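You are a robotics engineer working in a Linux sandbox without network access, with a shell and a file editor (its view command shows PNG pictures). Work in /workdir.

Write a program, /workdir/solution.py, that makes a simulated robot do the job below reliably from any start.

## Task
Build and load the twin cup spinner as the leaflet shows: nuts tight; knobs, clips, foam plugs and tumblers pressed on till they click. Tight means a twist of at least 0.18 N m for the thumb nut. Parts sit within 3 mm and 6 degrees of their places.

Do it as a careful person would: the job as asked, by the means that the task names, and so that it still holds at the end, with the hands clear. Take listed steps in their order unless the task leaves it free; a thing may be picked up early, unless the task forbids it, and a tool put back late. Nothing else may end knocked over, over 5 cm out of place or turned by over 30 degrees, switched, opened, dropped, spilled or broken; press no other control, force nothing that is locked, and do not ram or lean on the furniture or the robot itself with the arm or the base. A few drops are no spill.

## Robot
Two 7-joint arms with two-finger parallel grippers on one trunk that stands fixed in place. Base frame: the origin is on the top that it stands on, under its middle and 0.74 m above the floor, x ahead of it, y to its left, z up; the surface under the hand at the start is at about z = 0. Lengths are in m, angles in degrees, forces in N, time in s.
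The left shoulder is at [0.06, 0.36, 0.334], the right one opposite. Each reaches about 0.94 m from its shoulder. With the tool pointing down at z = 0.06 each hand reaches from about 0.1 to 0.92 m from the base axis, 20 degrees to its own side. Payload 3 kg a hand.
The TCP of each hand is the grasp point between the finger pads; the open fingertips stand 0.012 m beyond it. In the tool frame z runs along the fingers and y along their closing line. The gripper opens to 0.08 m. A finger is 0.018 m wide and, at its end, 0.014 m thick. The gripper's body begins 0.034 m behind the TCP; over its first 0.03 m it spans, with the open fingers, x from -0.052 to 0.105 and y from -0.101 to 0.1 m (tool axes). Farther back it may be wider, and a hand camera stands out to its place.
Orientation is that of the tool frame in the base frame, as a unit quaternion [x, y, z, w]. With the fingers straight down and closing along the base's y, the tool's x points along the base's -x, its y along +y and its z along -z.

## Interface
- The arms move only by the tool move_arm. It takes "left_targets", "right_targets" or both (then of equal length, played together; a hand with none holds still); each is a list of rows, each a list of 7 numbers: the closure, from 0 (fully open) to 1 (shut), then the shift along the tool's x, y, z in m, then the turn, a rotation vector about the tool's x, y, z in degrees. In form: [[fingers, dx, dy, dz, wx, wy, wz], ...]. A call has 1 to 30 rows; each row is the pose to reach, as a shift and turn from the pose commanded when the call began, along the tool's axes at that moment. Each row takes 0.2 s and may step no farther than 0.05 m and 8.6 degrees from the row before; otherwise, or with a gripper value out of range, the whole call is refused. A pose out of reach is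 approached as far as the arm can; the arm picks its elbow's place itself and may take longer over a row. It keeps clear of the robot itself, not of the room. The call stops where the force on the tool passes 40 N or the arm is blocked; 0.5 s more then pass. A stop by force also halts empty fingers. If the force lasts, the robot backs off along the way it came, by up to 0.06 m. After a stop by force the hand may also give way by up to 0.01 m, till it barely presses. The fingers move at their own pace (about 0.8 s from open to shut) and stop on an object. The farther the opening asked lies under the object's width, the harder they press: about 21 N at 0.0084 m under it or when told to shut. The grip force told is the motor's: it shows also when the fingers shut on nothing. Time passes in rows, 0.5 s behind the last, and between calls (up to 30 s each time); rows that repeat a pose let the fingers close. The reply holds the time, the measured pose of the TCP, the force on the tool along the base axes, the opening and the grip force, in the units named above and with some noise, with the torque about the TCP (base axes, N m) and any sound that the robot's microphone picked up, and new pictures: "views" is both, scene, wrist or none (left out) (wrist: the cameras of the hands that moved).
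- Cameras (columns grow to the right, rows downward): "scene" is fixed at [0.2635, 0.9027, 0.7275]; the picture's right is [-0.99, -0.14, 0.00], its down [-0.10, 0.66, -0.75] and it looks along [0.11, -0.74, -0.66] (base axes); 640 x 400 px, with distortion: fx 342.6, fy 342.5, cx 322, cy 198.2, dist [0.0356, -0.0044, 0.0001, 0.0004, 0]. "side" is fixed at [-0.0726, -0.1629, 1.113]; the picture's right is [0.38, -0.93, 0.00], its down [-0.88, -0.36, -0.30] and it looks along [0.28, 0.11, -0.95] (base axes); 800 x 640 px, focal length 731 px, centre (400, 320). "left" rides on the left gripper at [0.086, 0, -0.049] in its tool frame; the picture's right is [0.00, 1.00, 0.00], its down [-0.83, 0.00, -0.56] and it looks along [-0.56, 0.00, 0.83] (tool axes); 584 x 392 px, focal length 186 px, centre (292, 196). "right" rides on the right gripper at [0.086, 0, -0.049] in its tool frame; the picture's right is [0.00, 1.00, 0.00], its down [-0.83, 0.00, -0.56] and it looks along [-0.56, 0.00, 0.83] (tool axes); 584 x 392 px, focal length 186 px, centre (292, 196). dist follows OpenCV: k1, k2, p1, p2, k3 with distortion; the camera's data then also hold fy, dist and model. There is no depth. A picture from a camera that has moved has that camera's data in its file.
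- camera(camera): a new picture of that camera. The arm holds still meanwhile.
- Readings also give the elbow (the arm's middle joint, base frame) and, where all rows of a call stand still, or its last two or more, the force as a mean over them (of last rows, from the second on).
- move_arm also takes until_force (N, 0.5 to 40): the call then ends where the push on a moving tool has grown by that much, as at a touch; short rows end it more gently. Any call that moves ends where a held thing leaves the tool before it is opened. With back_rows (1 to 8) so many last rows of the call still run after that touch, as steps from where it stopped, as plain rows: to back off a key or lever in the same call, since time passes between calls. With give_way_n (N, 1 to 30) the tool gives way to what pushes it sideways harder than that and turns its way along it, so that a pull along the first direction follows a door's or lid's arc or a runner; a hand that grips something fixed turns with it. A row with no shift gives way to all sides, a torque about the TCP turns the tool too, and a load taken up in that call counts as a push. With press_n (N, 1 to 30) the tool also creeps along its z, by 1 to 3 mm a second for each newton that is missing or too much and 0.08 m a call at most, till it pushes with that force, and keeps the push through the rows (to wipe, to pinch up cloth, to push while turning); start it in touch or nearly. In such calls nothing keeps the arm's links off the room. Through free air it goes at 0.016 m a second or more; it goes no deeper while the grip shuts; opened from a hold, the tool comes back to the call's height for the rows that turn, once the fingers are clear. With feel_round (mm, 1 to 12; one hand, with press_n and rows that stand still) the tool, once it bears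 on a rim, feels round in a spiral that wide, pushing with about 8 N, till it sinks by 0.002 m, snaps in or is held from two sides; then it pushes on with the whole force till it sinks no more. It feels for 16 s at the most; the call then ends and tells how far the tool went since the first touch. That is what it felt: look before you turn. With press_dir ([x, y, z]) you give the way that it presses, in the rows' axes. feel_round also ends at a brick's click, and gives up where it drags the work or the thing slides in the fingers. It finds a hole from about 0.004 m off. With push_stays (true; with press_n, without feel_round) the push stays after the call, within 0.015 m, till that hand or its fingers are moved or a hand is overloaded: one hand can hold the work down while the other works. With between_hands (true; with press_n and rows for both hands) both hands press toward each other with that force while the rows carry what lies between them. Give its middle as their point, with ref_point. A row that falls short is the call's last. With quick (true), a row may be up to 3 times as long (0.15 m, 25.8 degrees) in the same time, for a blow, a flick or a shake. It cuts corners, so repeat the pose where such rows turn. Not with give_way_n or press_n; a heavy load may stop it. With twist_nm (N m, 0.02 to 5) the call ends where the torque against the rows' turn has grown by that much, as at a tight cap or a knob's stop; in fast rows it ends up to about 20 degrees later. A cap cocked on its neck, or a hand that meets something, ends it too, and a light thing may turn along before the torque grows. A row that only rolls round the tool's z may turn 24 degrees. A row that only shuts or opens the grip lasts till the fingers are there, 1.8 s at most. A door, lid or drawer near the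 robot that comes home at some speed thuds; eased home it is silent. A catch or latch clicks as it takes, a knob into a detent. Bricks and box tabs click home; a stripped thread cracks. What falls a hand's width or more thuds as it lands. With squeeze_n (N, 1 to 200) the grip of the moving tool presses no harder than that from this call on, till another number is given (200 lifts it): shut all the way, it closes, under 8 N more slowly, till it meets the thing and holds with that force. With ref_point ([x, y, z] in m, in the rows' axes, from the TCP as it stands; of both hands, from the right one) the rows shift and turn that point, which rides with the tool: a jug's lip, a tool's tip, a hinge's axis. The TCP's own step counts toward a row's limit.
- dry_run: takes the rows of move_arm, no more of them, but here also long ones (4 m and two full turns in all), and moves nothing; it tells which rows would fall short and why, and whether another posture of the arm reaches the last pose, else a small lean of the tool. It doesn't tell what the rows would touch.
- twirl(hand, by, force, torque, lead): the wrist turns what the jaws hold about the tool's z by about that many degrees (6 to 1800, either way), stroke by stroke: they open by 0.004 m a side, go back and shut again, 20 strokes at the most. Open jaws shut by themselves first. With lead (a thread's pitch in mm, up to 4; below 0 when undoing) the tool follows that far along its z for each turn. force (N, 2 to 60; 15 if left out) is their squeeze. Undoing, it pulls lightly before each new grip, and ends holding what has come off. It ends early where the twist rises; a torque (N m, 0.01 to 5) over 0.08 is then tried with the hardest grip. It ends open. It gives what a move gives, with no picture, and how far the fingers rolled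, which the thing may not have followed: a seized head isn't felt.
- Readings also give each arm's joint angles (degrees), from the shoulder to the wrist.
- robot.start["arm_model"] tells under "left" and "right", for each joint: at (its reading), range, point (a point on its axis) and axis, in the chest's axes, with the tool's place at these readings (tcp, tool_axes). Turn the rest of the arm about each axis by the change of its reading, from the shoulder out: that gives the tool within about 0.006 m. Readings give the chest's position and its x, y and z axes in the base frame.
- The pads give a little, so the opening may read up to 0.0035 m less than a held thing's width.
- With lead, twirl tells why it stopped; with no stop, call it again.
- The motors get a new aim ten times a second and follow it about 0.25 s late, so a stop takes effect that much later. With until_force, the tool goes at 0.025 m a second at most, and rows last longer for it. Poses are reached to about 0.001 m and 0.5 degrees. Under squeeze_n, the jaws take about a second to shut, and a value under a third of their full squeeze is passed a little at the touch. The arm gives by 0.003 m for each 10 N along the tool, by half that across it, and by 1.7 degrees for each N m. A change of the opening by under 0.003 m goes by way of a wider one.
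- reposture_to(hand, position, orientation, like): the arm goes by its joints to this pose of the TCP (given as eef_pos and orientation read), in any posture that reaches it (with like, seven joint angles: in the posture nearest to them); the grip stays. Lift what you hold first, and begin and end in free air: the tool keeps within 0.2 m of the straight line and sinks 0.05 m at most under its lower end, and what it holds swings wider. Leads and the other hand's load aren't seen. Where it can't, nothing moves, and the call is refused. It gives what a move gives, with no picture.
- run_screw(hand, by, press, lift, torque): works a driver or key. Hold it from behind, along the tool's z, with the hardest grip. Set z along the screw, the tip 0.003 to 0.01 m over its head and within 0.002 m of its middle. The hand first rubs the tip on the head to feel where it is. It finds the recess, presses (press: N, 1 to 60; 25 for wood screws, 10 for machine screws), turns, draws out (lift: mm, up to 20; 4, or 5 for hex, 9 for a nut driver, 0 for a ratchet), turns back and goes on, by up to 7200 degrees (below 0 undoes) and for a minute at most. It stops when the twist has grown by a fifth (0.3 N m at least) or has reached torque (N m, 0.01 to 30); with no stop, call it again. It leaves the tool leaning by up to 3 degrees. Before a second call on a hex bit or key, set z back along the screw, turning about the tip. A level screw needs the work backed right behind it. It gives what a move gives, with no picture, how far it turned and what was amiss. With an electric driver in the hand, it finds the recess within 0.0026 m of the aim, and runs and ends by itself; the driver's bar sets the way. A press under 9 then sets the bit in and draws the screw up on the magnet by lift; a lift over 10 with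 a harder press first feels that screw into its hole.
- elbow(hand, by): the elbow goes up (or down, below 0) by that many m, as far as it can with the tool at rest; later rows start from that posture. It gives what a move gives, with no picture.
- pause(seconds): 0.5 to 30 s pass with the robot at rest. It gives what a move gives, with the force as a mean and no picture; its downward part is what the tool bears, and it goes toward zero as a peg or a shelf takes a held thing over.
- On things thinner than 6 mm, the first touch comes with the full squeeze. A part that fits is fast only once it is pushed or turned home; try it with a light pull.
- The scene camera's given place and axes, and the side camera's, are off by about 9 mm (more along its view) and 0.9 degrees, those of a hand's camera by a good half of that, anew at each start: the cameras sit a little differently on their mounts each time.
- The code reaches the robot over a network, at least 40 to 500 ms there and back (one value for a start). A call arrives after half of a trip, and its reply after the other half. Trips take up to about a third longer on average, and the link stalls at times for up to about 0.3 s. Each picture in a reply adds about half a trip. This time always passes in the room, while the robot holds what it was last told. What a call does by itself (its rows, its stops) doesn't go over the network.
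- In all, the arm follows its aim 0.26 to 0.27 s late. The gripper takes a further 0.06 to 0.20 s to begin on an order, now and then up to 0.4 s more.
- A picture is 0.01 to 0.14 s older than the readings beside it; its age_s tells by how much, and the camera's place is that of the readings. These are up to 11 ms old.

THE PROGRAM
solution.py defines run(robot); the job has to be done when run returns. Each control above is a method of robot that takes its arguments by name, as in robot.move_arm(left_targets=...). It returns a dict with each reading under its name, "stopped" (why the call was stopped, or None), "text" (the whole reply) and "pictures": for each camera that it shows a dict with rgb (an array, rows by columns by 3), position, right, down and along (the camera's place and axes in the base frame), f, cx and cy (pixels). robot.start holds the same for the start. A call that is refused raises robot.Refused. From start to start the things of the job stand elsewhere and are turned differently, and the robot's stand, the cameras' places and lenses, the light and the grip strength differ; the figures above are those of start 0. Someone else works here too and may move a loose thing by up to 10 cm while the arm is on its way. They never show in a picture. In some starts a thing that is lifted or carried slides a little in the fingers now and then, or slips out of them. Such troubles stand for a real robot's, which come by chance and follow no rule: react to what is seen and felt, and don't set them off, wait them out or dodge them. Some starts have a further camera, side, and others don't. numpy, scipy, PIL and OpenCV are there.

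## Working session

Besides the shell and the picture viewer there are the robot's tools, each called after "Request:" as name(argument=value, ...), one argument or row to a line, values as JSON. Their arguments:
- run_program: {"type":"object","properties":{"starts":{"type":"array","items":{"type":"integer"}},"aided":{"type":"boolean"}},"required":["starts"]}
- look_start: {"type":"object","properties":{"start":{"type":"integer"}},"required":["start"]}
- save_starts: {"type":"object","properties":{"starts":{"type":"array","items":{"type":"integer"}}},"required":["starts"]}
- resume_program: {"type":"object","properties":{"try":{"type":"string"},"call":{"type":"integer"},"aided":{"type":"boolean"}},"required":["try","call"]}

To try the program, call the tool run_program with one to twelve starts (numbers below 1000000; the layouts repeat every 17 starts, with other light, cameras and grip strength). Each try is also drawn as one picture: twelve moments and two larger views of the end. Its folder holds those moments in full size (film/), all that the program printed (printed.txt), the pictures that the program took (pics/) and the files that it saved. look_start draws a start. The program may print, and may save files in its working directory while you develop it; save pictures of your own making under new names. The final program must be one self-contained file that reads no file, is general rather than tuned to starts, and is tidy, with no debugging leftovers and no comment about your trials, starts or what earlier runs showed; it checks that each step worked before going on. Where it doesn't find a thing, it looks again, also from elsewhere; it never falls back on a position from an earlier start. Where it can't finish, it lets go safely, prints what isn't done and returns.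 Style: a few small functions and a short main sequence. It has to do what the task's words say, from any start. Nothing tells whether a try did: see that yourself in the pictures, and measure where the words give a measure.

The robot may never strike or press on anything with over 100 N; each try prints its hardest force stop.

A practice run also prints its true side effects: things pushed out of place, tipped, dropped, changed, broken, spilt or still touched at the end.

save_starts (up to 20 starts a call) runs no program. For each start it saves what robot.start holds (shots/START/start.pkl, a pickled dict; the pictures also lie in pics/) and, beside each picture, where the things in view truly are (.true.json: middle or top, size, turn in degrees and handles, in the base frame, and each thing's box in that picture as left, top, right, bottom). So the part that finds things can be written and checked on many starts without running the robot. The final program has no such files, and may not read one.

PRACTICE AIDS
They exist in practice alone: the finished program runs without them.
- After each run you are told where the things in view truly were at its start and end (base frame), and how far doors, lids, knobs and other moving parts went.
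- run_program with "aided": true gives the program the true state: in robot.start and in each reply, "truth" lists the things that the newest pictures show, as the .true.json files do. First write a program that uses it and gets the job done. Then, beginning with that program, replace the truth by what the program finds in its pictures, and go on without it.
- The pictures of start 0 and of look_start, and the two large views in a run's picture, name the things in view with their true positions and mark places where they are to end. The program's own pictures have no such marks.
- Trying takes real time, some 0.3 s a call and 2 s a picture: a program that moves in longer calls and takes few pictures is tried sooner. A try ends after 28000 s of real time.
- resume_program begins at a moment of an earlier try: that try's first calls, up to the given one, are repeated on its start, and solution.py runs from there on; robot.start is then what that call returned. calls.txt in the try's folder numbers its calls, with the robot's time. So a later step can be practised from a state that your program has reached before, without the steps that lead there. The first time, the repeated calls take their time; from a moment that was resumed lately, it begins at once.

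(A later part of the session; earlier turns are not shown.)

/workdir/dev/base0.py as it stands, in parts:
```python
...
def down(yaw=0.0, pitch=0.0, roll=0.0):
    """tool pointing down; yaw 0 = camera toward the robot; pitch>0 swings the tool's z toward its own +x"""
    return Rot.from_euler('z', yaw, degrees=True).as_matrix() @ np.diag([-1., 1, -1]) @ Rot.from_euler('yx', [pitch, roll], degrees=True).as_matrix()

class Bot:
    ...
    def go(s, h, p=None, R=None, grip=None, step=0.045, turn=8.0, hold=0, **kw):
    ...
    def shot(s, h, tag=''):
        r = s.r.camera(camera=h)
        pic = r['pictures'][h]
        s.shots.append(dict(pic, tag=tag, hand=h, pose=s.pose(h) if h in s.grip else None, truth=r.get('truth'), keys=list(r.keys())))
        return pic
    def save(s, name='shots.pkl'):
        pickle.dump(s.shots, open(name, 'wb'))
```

Request:
run_program(
  starts=[0],
  aided=true,
)

```text
start 0: the program ran to its end; ended at 45 s after 47 calls; force stops 0; side effects: none; picture: runs/003_start0/film.png
truly, at the start (base frame, m): spinner base plate middle [0.29, 0.096, 0.01], turned -97.0 degrees; support bridge middle [0.272, 0.49, 0.021], turned -97.0 degrees; spinner motor middle [0.209, 0.377, 0.048], turned -98.0 degrees; bearing saddle middle [0.471, 0.437, 0.015], turned -81.0 degrees; drip tray middle [0.165, -0.223, 0.008], turned -94.0 degrees; pink collar arm middle [0.411, -0.25, 0.027], turned 178.0 degrees; spinner motor middle [0.323, 0.382, 0.048], turned -73.0 degrees; bearing saddle middle [0.549, 0.404, 0.015], turned -91.0 degrees; drip tray middle [0.3, -0.225, 0.008], turned -77.0 degrees; green collar arm middle [0.469, -0.252, 0.027], turned -2.0 degrees; speed knob middle [0.395, 0.336, 0.009], turned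 -102.0 degrees; keeper clip middle [0.492, 0.333, 0.027], turned -70.0 degrees; pink foam plug middle [0.248, -0.354, 0.064], turned -84.0 degrees; black skinny tumbler middle [0.343, -0.444, 0.065], turned -110.0 degrees; speed knob middle [0.392, 0.429, 0.009], turned -91.0 degrees; keeper clip middle [0.477, 0.392, 0.027], turned -84.0 degrees
truly, at the end (base frame, m): spinner base plate middle [0.29, 0.096, 0.01], turned -97.0 degrees; support bridge middle [0.272, 0.49, 0.021], turned -97.0 degrees; spinner motor middle [0.209, 0.377, 0.048], turned -98.0 degrees; bearing saddle middle [0.471, 0.437, 0.015], turned -81.0 degrees; drip tray middle [0.165, -0.223, 0.008], turned -94.0 degrees; pink collar arm middle [0.411, -0.25, 0.027], turned 178.0 degrees; spinner motor middle [0.323, 0.382, 0.048], turned -73.0 degrees; bearing saddle middle [0.549, 0.404, 0.015], turned -91.0 degrees; drip tray middle [0.3, -0.225, 0.008], turned -77.0 degrees; green collar arm middle [0.469, -0.252, 0.027], turned -2.0 degrees; speed knob middle [0.395, 0.336, 0.009], turned -102.0 degrees; keeper clip middle [0.492, 0.333, 0.027], turned -70.0 degrees; pink foam plug middle [0.248, -0.354, 0.064], turned -84.0 degrees; black skinny tumbler middle [0.343, -0.444, 0.065], turned -110.0 degrees; speed knob middle [0.392, 0.429, 0.009], turned -91.0 degrees; keeper clip middle [0.477, 0.392, 0.027], turned -84.0 degrees
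 0.03, 0.17], 'yaw': -2.0, 'tilt': 90, 'foot_top_z': [0.011, 0.043]}, {'name': 'speed knob', 'centre': [0.395, 0.336, 0.009], 'size': [0.022, 0.022, 0.018], 'yaw': -102.0, 'tilt': 0, 'foot_top_z': [0.0, 0.018]}, {'name': 'keeper clip', 'centre': [0.492, 0.333, 0.027], 'size': [0.024, 0.046, 0.053], 'yaw': -70.0, 'tilt': 0, 'foot_top_z': [0.0, 0.053]}, {'name': 'pink foam plug', 'centre': [0.248, -0.354, 0.064], 'size': [0.046, 0.046, 0.128], 'yaw': -84.0, 'tilt': 0, 'foot_top_z': [0.0, 0.128]}, {'name': 'black skinny tumbler', 'centre': [0.343, -0.444, 0.065], 'size': [0.054, 0.053, 0.13], 'yaw': -110.0, 'tilt': 0, 'foot_top_z': [0.0, 0.13]}, {'name': 'speed knob', 'centre': [0.392, 0.429, 0.009], 'size': [0.022, 0.022, 0.018], 'yaw': -91.0, 'tilt': 0, 'foot_top_z': [0.0, 0.018]}, {'name': 'keeper clip', 'centre': [0.477, 0.392, 0.027], 'size': [0.024, 0.046, 0.053], 'yaw': -84.0, 'tilt': 0, 'foot_top_z': [0.0, 0.053]}]
clock: 1.6
left_eef_pos: [0.3979, 0.1002, 0.3383]
left_orientation: [-0.001, 1.0, 0.0, 0.001]
left_force: [0.9, -0.6, 0.8]
left_torque: [0.02, 0.02, -0.02]
left_finger_gap: 0.08
left_grasp_force: 0.0
left_joint angles: [29.8, -21.5, 7.3, 140.2, 3.0, 61.1, 35.2]
left_elbow: [0.019, 0.3693, 0.6588]
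right_eef_pos: [0.4774, -0.3408, 0.2619]
right_orientation: [-0.001, 1.0, 0.0, 0.0]
right_force: [-0.7, -0.3, -0.2]
right_torque: [0.0, 0.01, 0.04]
right_finger_gap: 0.08
right_grasp_force: 0.0
right_joint angles: [1.1, -16.9, 1.6, 148.2, 0.6, 48.7, 2.1]
right_elbow: [0.048, -0.359, 0.6603]
left joints allow a turn about the tool's z of: [290.0, -90.0]
chest position: [-0.0003, 0.0003, 0.334]
chest axes: [[1.0, 0.0001, 0.0], [-0.0001, 1.0, 0.0], [0.0, 0.0, 1.0]]
clock: 18.4
left_eef_pos: [0.4008, -0.0531, 0.0787]
left_orientation: [-0.001, 0.985, 0.0, 0.171]
left_force: [-0.1, 0.5, -0.4]
left_torque: [-0.05, -0.03, 0.02]
left_finger_gap: 0.08
left_grasp_force: 0.1
left_joint angles: [12.2, 28.9, 37.3, 130.3, -73.2, 32.0, 109.9]
left_elbow: [0.2542, 0.2699, 0.5771]
right_eef_pos: [0.4774, -0.3413, 0.262]
right_orientation: [0.0, 1.0, 0.0, 0.0]
right_force: [1.1, -0.8, 0.8]
right_torque: [-0.02, -0.04, 0.0]
right_finger_gap: 0.08
right_grasp_force: 0.1
right_joint angles: [1.0, -16.9, 1.5, 148.2, 0.6, 48.7, 2.1]
right_elbow: [0.048, -0.359, 0.6603]
left joints allow a turn about the tool's z of: [320.0, -10.0]
chest position: [-0.0002, 0.0003, 0.334]
chest axes: [[1.0, 0.0, 0.0], [0.0, 1.0, 0.0], [0.0, 0.0, 1.0]] 14.924591541290283
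37.25233244895935
```

```bash
cd /workdir && ls runs/003_start0 runs/003_start0/pics | head -80; head -c 600 runs/003_start0/printed.txt; cat runs/003_start0/calls.txt | head; cat > dev/mont.py <<'E'
import sys, pickle, numpy as np
from PIL import Image
def mont(ims, out, cols=3, scale=1.0):
    ims=[Image.fromarray(i) if isinstance(i,np.ndarray) else i for i in ims]
    w=int(max(i.width for i in ims)*scale); h=int(max(i.height for i in ims)*scale)
    rows=(len(ims)+cols-1)//cols
    M=Image.new('RGB',(w*min(cols,len(ims)),h*rows))
    for k,i in enumerate(ims):
        M.paste(i.resize((int(i.width*scale),int(i.height*scale)),Image.LANCZOS) if scale!=1 else i,((k%cols)*w,(k//cols)*h))
    M.save(out)
E
python3 - <<'E'
import sys; sys.path.insert(0,'/workdir/dev')
from mont import *
S=pickle.load(open('/workdir/runs/003_start0/shots.pkl','rb'))
print(S[0].keys(), S[0]['keys'])
mont([s['rgb'][::-1,::-1] for s in S[:9]],'/workdir/v/a.png',3,1.2)
mont([s['rgb'][::-1,::-1] for s in S[9:]],'/workdir/v/b.png',4,1.0)
E
```

```text
runs/003_start0:
calls.txt
film
film.png
pics
printed.txt
shots.pkl
solution.py

runs/003_start0/pics:
000_left.json
000_left.png
000_right.json
000_right.png
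000_scene.json
000_scene.png
000_side.json
000_side.png
003_left.json
003_left.png
005_left.json
005_left.png
008_left.json
008_left.png
010_left.json
010_left.png
012_left.json
012_left.png
015_left.json
015_left.png
017_left.json
017_left.png
020_left.json
020_left.png
022_left.json
022_left.png
025_left.json
025_left.png
028_left.json
028_left.png
030_left.json
030_left.png
032_left.json
032_left.png
035_left.json
035_left.png
037_left.json
037_left.png
039_left.json
039_left.png
042_left.json
042_left.png
044_left.json
044_left.png
048_right.json
048_right.png
050_right.json
050_right.png
052_right.json
052_right.png
055_right.json
055_right.png
dict_keys(['stopped', 'text', 'clock', 'left_eef_pos', 'left_orientation', 'left_force', 'left_torque', 'left_finger_gap', 'left_grasp_force', 'left_joint angles', 'left_elbow', 'right_eef_pos', 'right_orientation', 'right_force', 'right_torque', 'right_finger_gap', 'right_grasp_force', 'right_joint angles', 'right_elbow', 'chest position', 'chest axes', 'truth', 'pictures', 'arm_model'])
[{'name': 'spinner base plate', 'centre': [0.29, 0.096, 0.01], 'size': [0.38, 0.2, 0.02], 'yaw': -97.0, 'tilt': 0, 'foot_top_z': [0.0, 0.02]}, {'name': 'support bridge', 'centre': [0.272, 0.49, 0.021], 'size'1 1.6 s move_arm
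2 3.0 s move_arm
3 3.1 s camera
4 4.5 s move_arm
5 4.6 s camera
6 6.0 s move_arm
7 6.1 s camera
8 8.1 s move_arm
9 8.2 s camera
10 10.2 s move_arm
dict_keys(['position', 'right', 'down', 'along', 'f', 'cx', 'cy', 'age_s', 'rgb', 'tag', 'hand', 'pose', 'truth', 'keys']) ['stopped', 'text', 'taken', 'truth', 'pictures']
```

View /workdir/v/a.png

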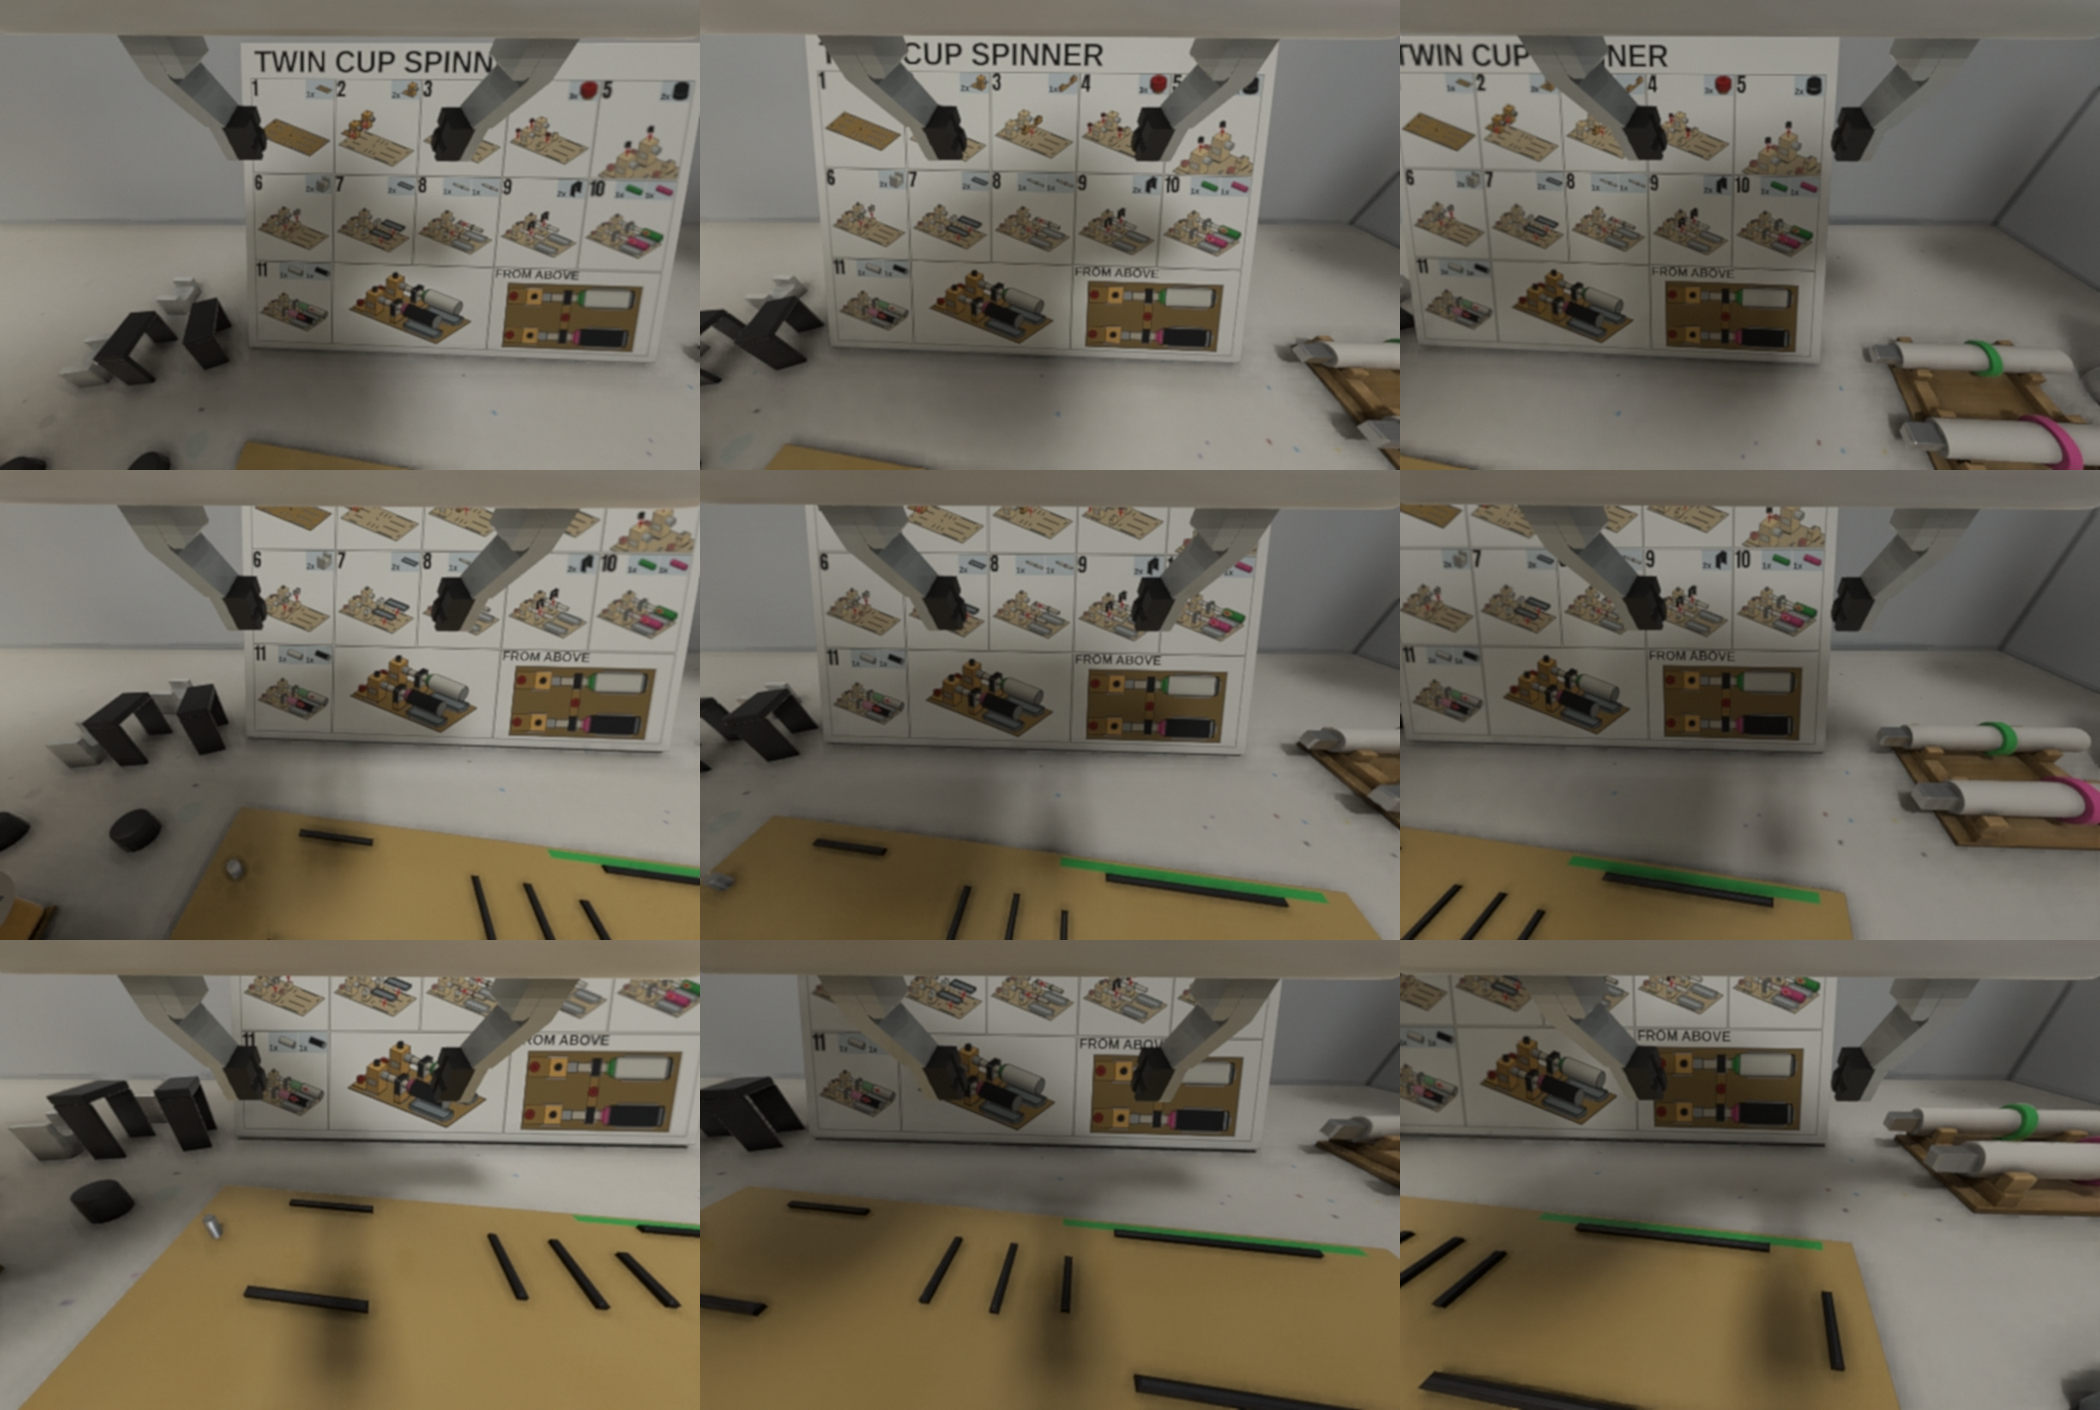

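View /workdir/v/b.png

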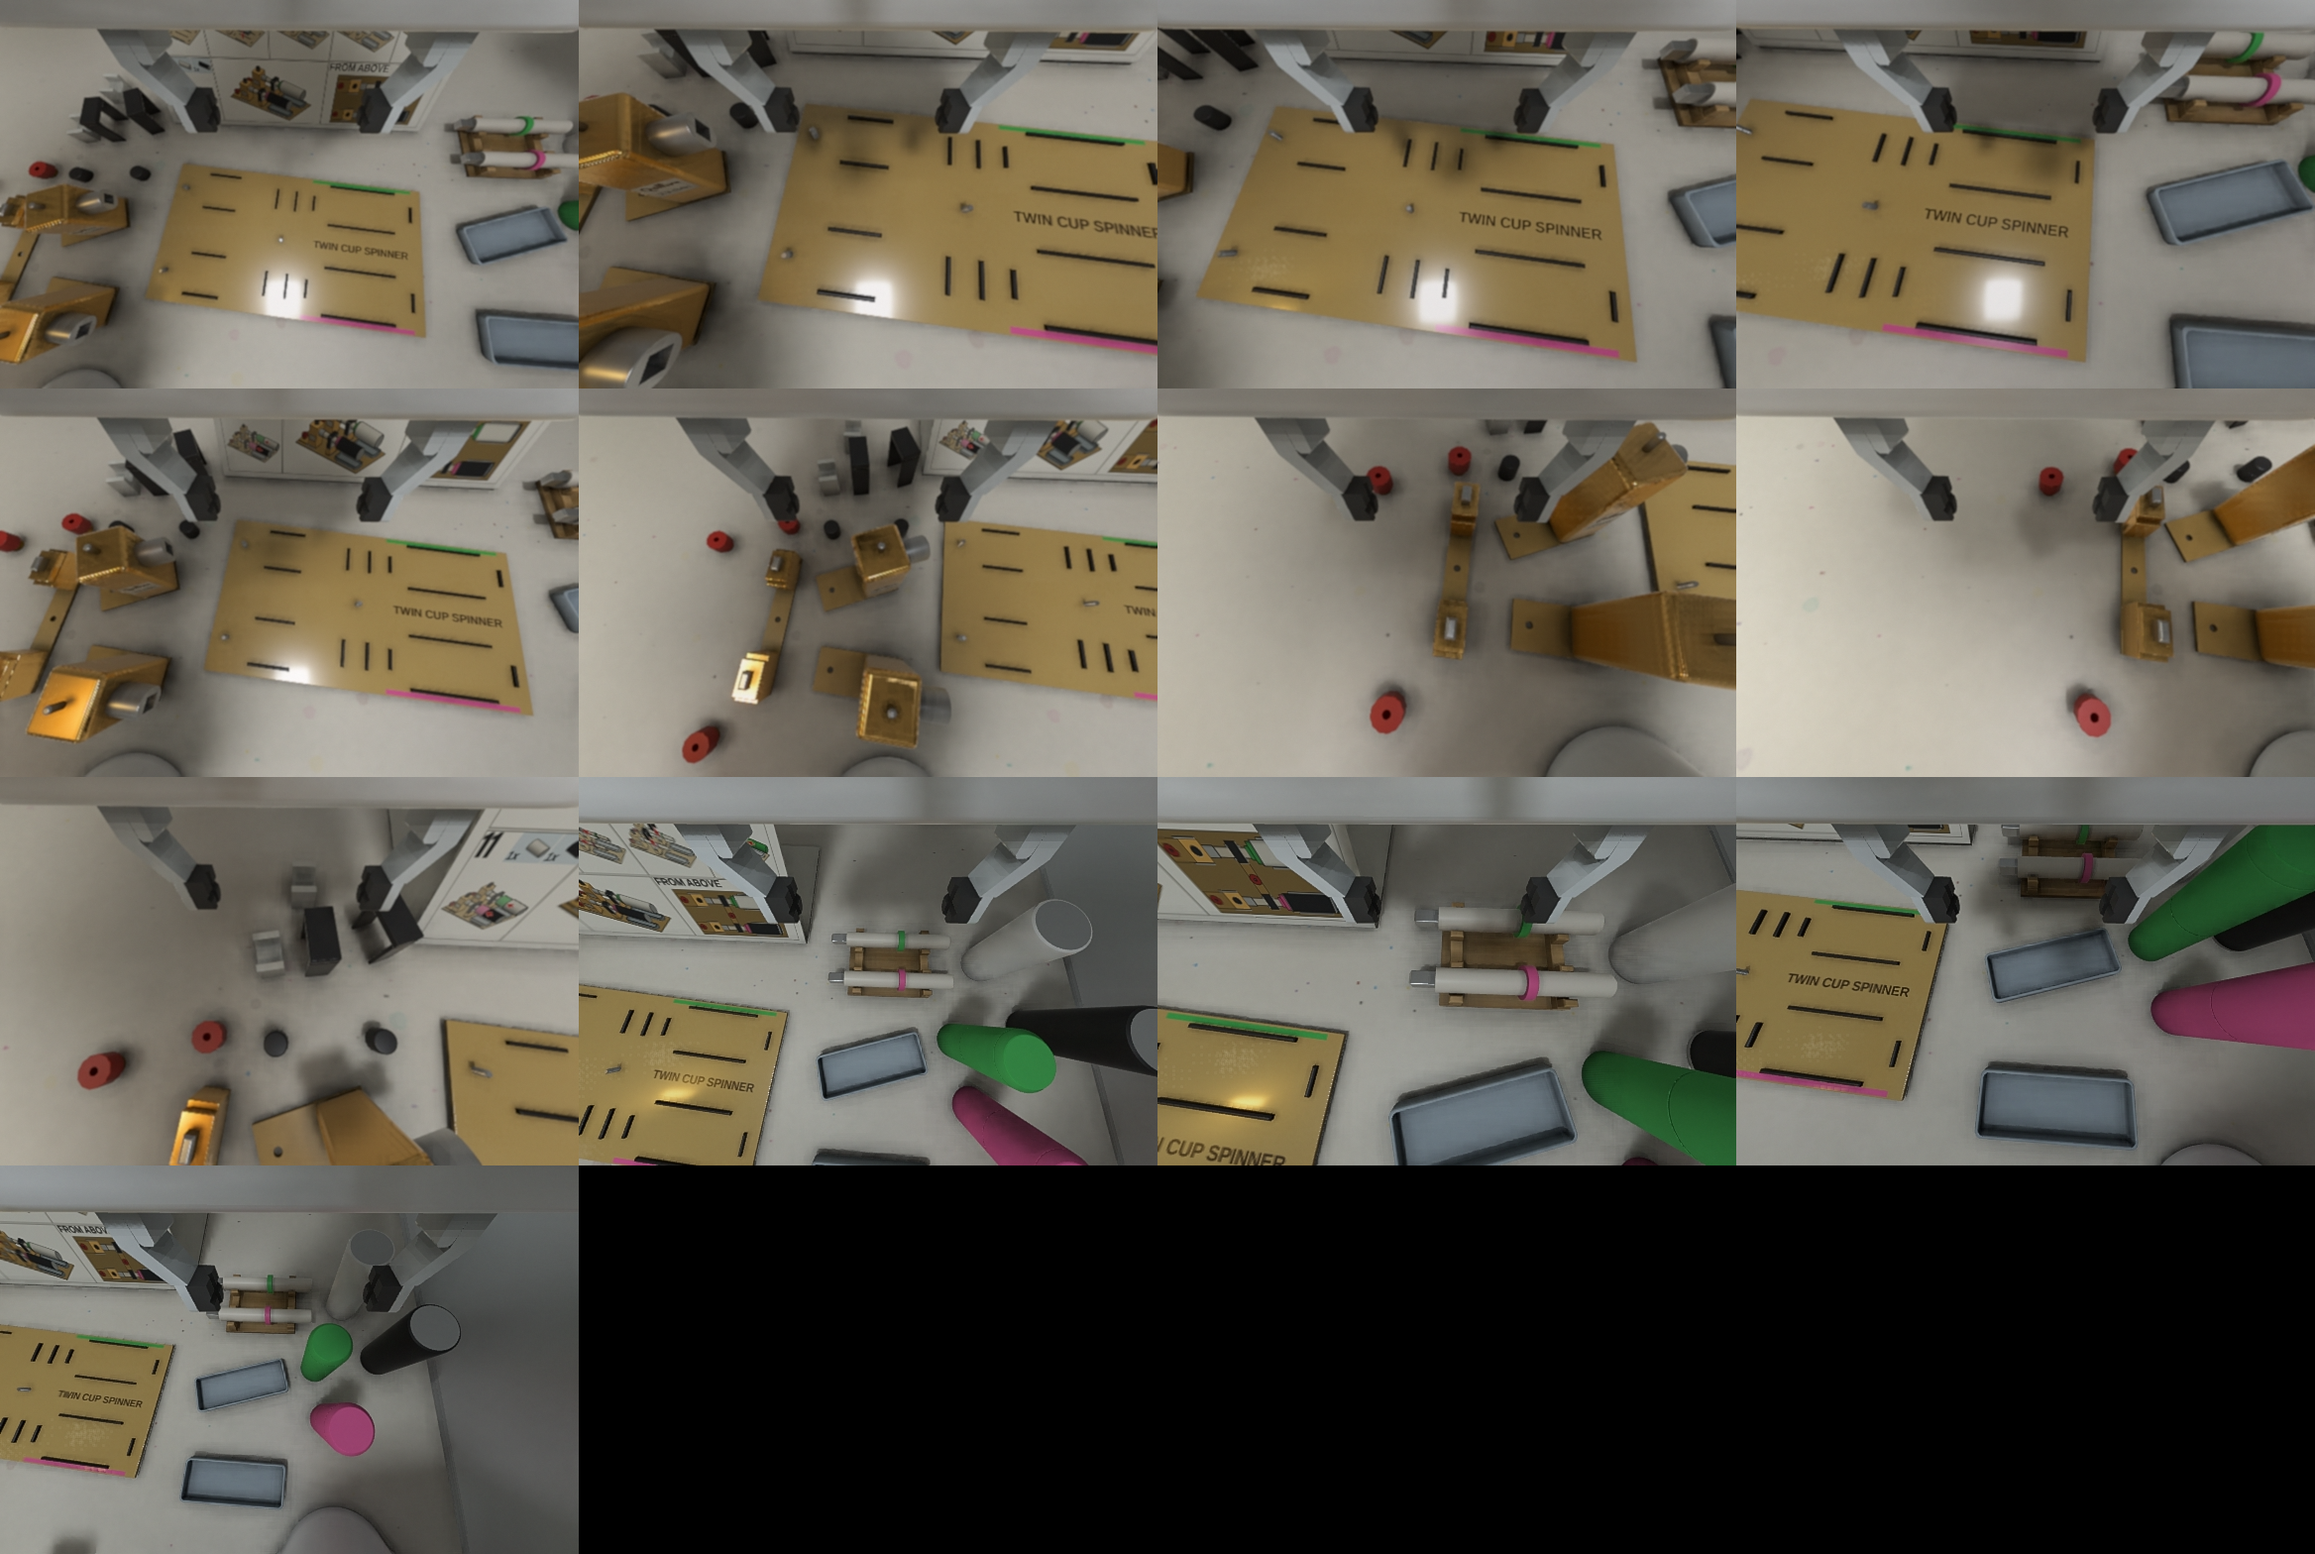

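```bash
cd /workdir && python3 - <<'E'
import sys; sys.path.insert(0,'/workdir/dev')
from mont import *
import cv2
ims=[]
for s in range(17):
    d=pickle.load(open(f'shots/{s}/start.pkl','rb'))
    o=[]
    for h in ('left','right'):
        im=d['pictures'][h]['rgb']; g=cv2.cvtColor(im,cv2.COLOR_RGB2GRAY).astype(float)
        gx=cv2.Sobel(g,-1,1,0)[230:320,150:440]
        o.append((round(np.percentile(abs(gx),99.5)/g[230:320,150:440].mean(),2), round(np.median(abs(cv2.Laplacian(g,-1)[360:385])),2), im[360:385].reshape(-1,3).mean(0).round()))
    print(s,o)
    ims.append(d['pictures']['left']['rgb'][::-1,::-1])
mont(ims[1:],'v/a.png',4,0.8)
E
```

```text
0 [(np.float64(2.89), np.float64(2.0), array([103.,  99.,  92.])), (np.float64(2.71), np.float64(2.0), array([103., 103.,  98.]))]
1 [(np.float64(4.09), np.float64(2.0), array([101., 104., 100.])), (np.float64(2.56), np.float64(2.0), array([99., 99., 96.]))]
2 [(np.float64(2.64), np.float64(2.0), array([108.,  96.,  85.])), (np.float64(3.3), np.float64(3.0), array([93., 87., 80.]))]
3 [(np.float64(5.4), np.float64(3.0), array([104., 102., 100.])), (np.float64(2.94), np.float64(3.0), array([115., 113., 112.]))]
4 [(np.float64(2.66), np.float64(2.0), array([124., 117., 109.])), (np.float64(2.57), np.float64(2.0), array([108., 101.,  94.]))]
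5 [(np.float64(4.13), np.float64(2.0), array([93., 85., 80.])), (np.float64(3.03), np.float64(3.0), array([103.,  99.,  95.]))]
6 [(np.float64(3.48), np.float64(2.0), array([108., 103.,  94.])), (np.float64(4.15), np.float64(3.0), array([99., 97., 93.]))]
7 [(np.float64(2.11), np.float64(2.0), array([83., 82., 81.])), (np.float64(3.32), np.float64(3.0), array([101., 108., 111.]))]
8 [(np.float64(3.92), np.float64(2.0), array([93., 94., 89.])), (np.float64(2.6), np.float64(3.0), array([96., 97., 91.]))]
9 [(np.float64(3.06), np.float64(3.0), array([141., 138., 140.])), (np.float64(3.05), np.float64(3.0), array([115., 117., 120.]))]
10 [(np.float64(3.74), np.float64(3.0), array([108., 100.,  95.])), (np.float64(3.6), np.float64(2.0), array([90., 85., 81.]))]
11 [(np.float64(5.31), np.float64(2.0), array([83., 81., 79.])), (np.float64(2.5), np.float64(3.0), array([102.,  97.,  93.]))]
12 [(np.float64(3.21), np.float64(2.0), array([100., 101., 100.])), (np.float64(3.6), np.float64(3.0), array([91., 93., 91.]))]
13 [(np.float64(2.37), np.float64(2.0), array([111., 107.,  98.])), (np.float64(4.03), np.float64(3.0), array([105., 104.,  97.]))]
14 [(np.float64(3.7), np.float64(2.0), array([113., 109., 100.])), (np.float64(4.39), np.float64(3.0), array([132., 129., 117.]))]
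15 [(np.float64(2.76), np.float64(2.0), array([120., 115., 108.])), (np.float64(4.52), np.float64(2.0), array([109., 108., 104.]))]
16 [(np.float64(3.19), np.float64(2.0), array([120., 114., 108.])), (np.float64(3.47), np.float64(3.0), array([126., 122., 122.]))]
```

View /workdir/v/a.png

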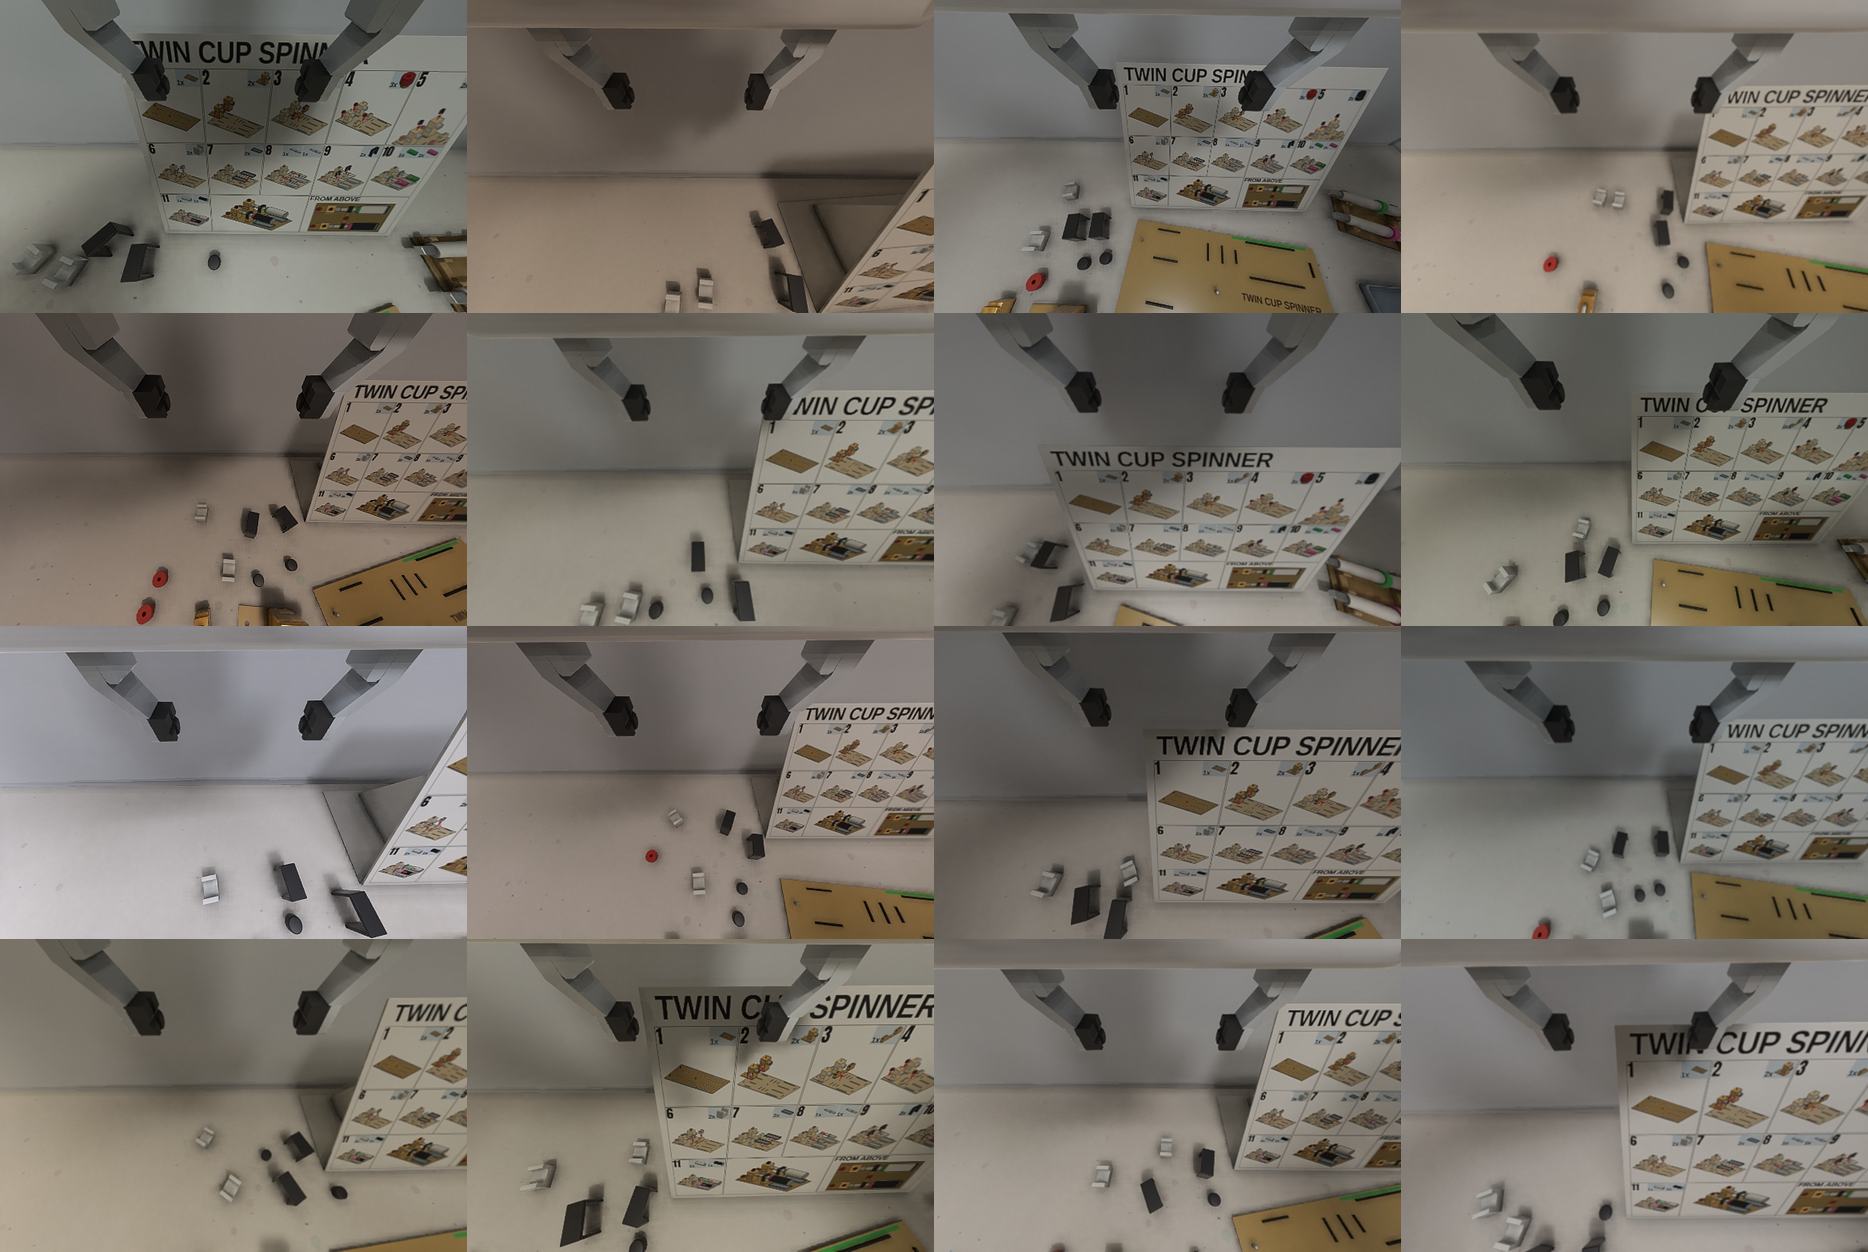

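```bash
cd /workdir && cat >> dev/base0.py <<'E'

CAM = np.array([0.086, 0, -0.049])
def look_pose(target, dist, yaw, pitch, ang=22.0, roll=0.0):
    """TCP pose so that the target lies `dist` from the camera, `ang` degrees from the tool's z."""
    R = down(yaw, pitch, roll)
    ray = np.array([-np.sin(np.radians(ang)), 0, np.cos(np.radians(ang))])
    return np.array(target) - R @ (CAM + dist * ray), R

def truth(robot, name):
    return [t for t in robot.start['truth'] if name in t['name']]
E
cat dev/base0.py > solution.py; cat >> solution.py <<'E'

def run(robot):
    b = Bot(robot)
    def view(h, tag, target, dist, yaw, pitch, ang=22., roll=0., zmin=0.06):
        p, R = look_pose(target, dist, yaw, pitch, ang, roll)
        p[2] = max(p[2], zmin)
        b.go(h, p, R, hold=1); b.shot(h, tag)
    b.go('right', [0.3, -0.7, 0.33], down(0))
    b.go('left', [0.40, -0.1, 0.34], down(0))
    c = np.array([0.371, -0.203, 0.005])
    for yaw in (0, -45, -90, 45):
        view('left', 'plate', c, 0.26, yaw, 10, zmin=0.16)
    view('left', 'plate', c, 0.33, 0, 25, zmin=0.16)
    for dy in (0.12, 0.0, -0.1):
        for dx in (-0.04, 0.03):
            view('left', 'plate', c + [dx, dy, 0], 0.13, 0, 15)
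    b.go('left', [0.40, -0.1, 0.2], down(0))
    for yaw in (-60, -90, -120):
        view('left', 'plate', c + [0, 0.08, 0], 0.2, yaw, 0, zmin=0.14)
    b.go('left', [0.35, 0.05, 0.2], down(0))
    for tag, t, d, zmin in (('motor', [0.329, 0.075, 0.05], 0.14, 0.125), ('bridge', [0.277, 0.191, 0.02], 0.15, 0.115), ('small', [0.46, 0.11, 0.02], 0.15, 0.115)):
        for yaw in (90, 45, 0, -45, -90, -135):
            view('left', tag, t, d, yaw, -15 if tag != 'small' else 0, zmin=zmin)
    b.save()
E
```

```text
(no output)
```

Request:
run_program(
  starts=[3],
)

```text
start 3: the program ran to its end; ended at 78 s after 68 calls; force stops 0; side effects: none; picture: runs/004_start3/film.png
truly, at the start (base frame, m): spinner base plate middle [0.371, -0.203, 0.01], turned -98.0 degrees; support bridge middle [0.277, 0.191, 0.021], turned -91.0 degrees; spinner motor middle [0.185, 0.054, 0.048], turned -109.0 degrees; bearing saddle middle [0.45, 0.175, 0.015], turned -90.0 degrees; drip tray middle [0.262, -0.502, 0.008], turned -96.0 degrees; pink collar arm middle [0.478, -0.553, 0.027], turned 159.0 degrees; spinner motor middle [0.329, 0.082, 0.048], turned -91.0 degrees; bearing saddle middle [0.56, 0.145, 0.015], turned -79.0 degrees; drip tray middle [0.356, -0.533, 0.008], turned -94.0 degrees; green collar arm middle [0.532, -0.573, 0.027], turned -21.0 degrees; speed knob middle [0.422, 0.027, 0.009], turned -87.0 degrees; keeper clip middle [0.478, 0.044, 0.027], turned -84.0 degrees; pink foam plug middle [0.208, -0.621, 0.064], turned -111.0 degrees; black skinny tumbler middle [0.318, -0.725, 0.065], turned -101.0 degrees; speed knob middle [0.413, 0.068, 0.009], turned -106.0 degrees; keeper clip middle [0.475, 0.094, 0.027],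 turned -84.0 degrees
truly, at the end (base frame, m): spinner base plate middle [0.371, -0.203, 0.01], turned -98.0 degrees; support bridge middle [0.277, 0.191, 0.021], turned -91.0 degrees; spinner motor middle [0.185, 0.054, 0.048], turned -109.0 degrees; bearing saddle middle [0.45, 0.175, 0.015], turned -90.0 degrees; drip tray middle [0.262, -0.502, 0.008], turned -96.0 degrees; pink collar arm middle [0.478, -0.553, 0.027], turned 159.0 degrees; spinner motor middle [0.329, 0.082, 0.048], turned -91.0 degrees; bearing saddle middle [0.56, 0.145, 0.015], turned -79.0 degrees; drip tray middle [0.356, -0.533, 0.008], turned -94.0 degrees; green collar arm middle [0.532, -0.573, 0.027], turned -21.0 degrees; speed knob middle [0.422, 0.027, 0.009], turned -87.0 degrees; keeper clip middle [0.478, 0.044, 0.027], turned -84.0 degrees; pink foam plug middle [0.208, -0.621, 0.064], turned -111.0 degrees; black skinny tumbler middle [0.318, -0.725, 0.065], turned -101.0 degrees; speed knob middle [0.413, 0.068, 0.009], turned -106.0 degrees; keeper clip middle [0.475, 0.094, 0.027], turned -84.0 degrees
```

```bash
cd /workdir && python3 - <<'E'
import sys; sys.path.insert(0,'/workdir/dev')
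from mont import *
import cv2
S=pickle.load(open('/workdir/runs/004_start3/shots.pkl','rb'))
mont([s['rgb'][::-1,::-1] for s in S[14:]],'/workdir/v/b.png',3,1.0)
from scipy.spatial.transform import Rotation as Rot
for s in S[:6]:
    p,R=s['pose']; C=np.array([s['right'],s['down'],s['along']]).T
    print((R.T@(s['position']-p)).round(4), Rot.from_matrix(R.T@C).as_rotvec(degrees=True).round(2))
E
```

```text
[ 0.0853 -0.0003 -0.049 ] [-26.81 -26.78  87.06]
[ 0.0857  0.0007 -0.0489] [-26.7  -26.8   87.12]
[ 0.086   0.0006 -0.0489] [-26.77 -26.81  87.1 ]
[ 0.0856 -0.0006 -0.0488] [-26.78 -26.7   87.12]
[ 0.0854 -0.0001 -0.0494] [-26.76 -26.67  87.02]
[ 0.0852  0.     -0.049 ] [-26.73 -26.79  87.11]
```

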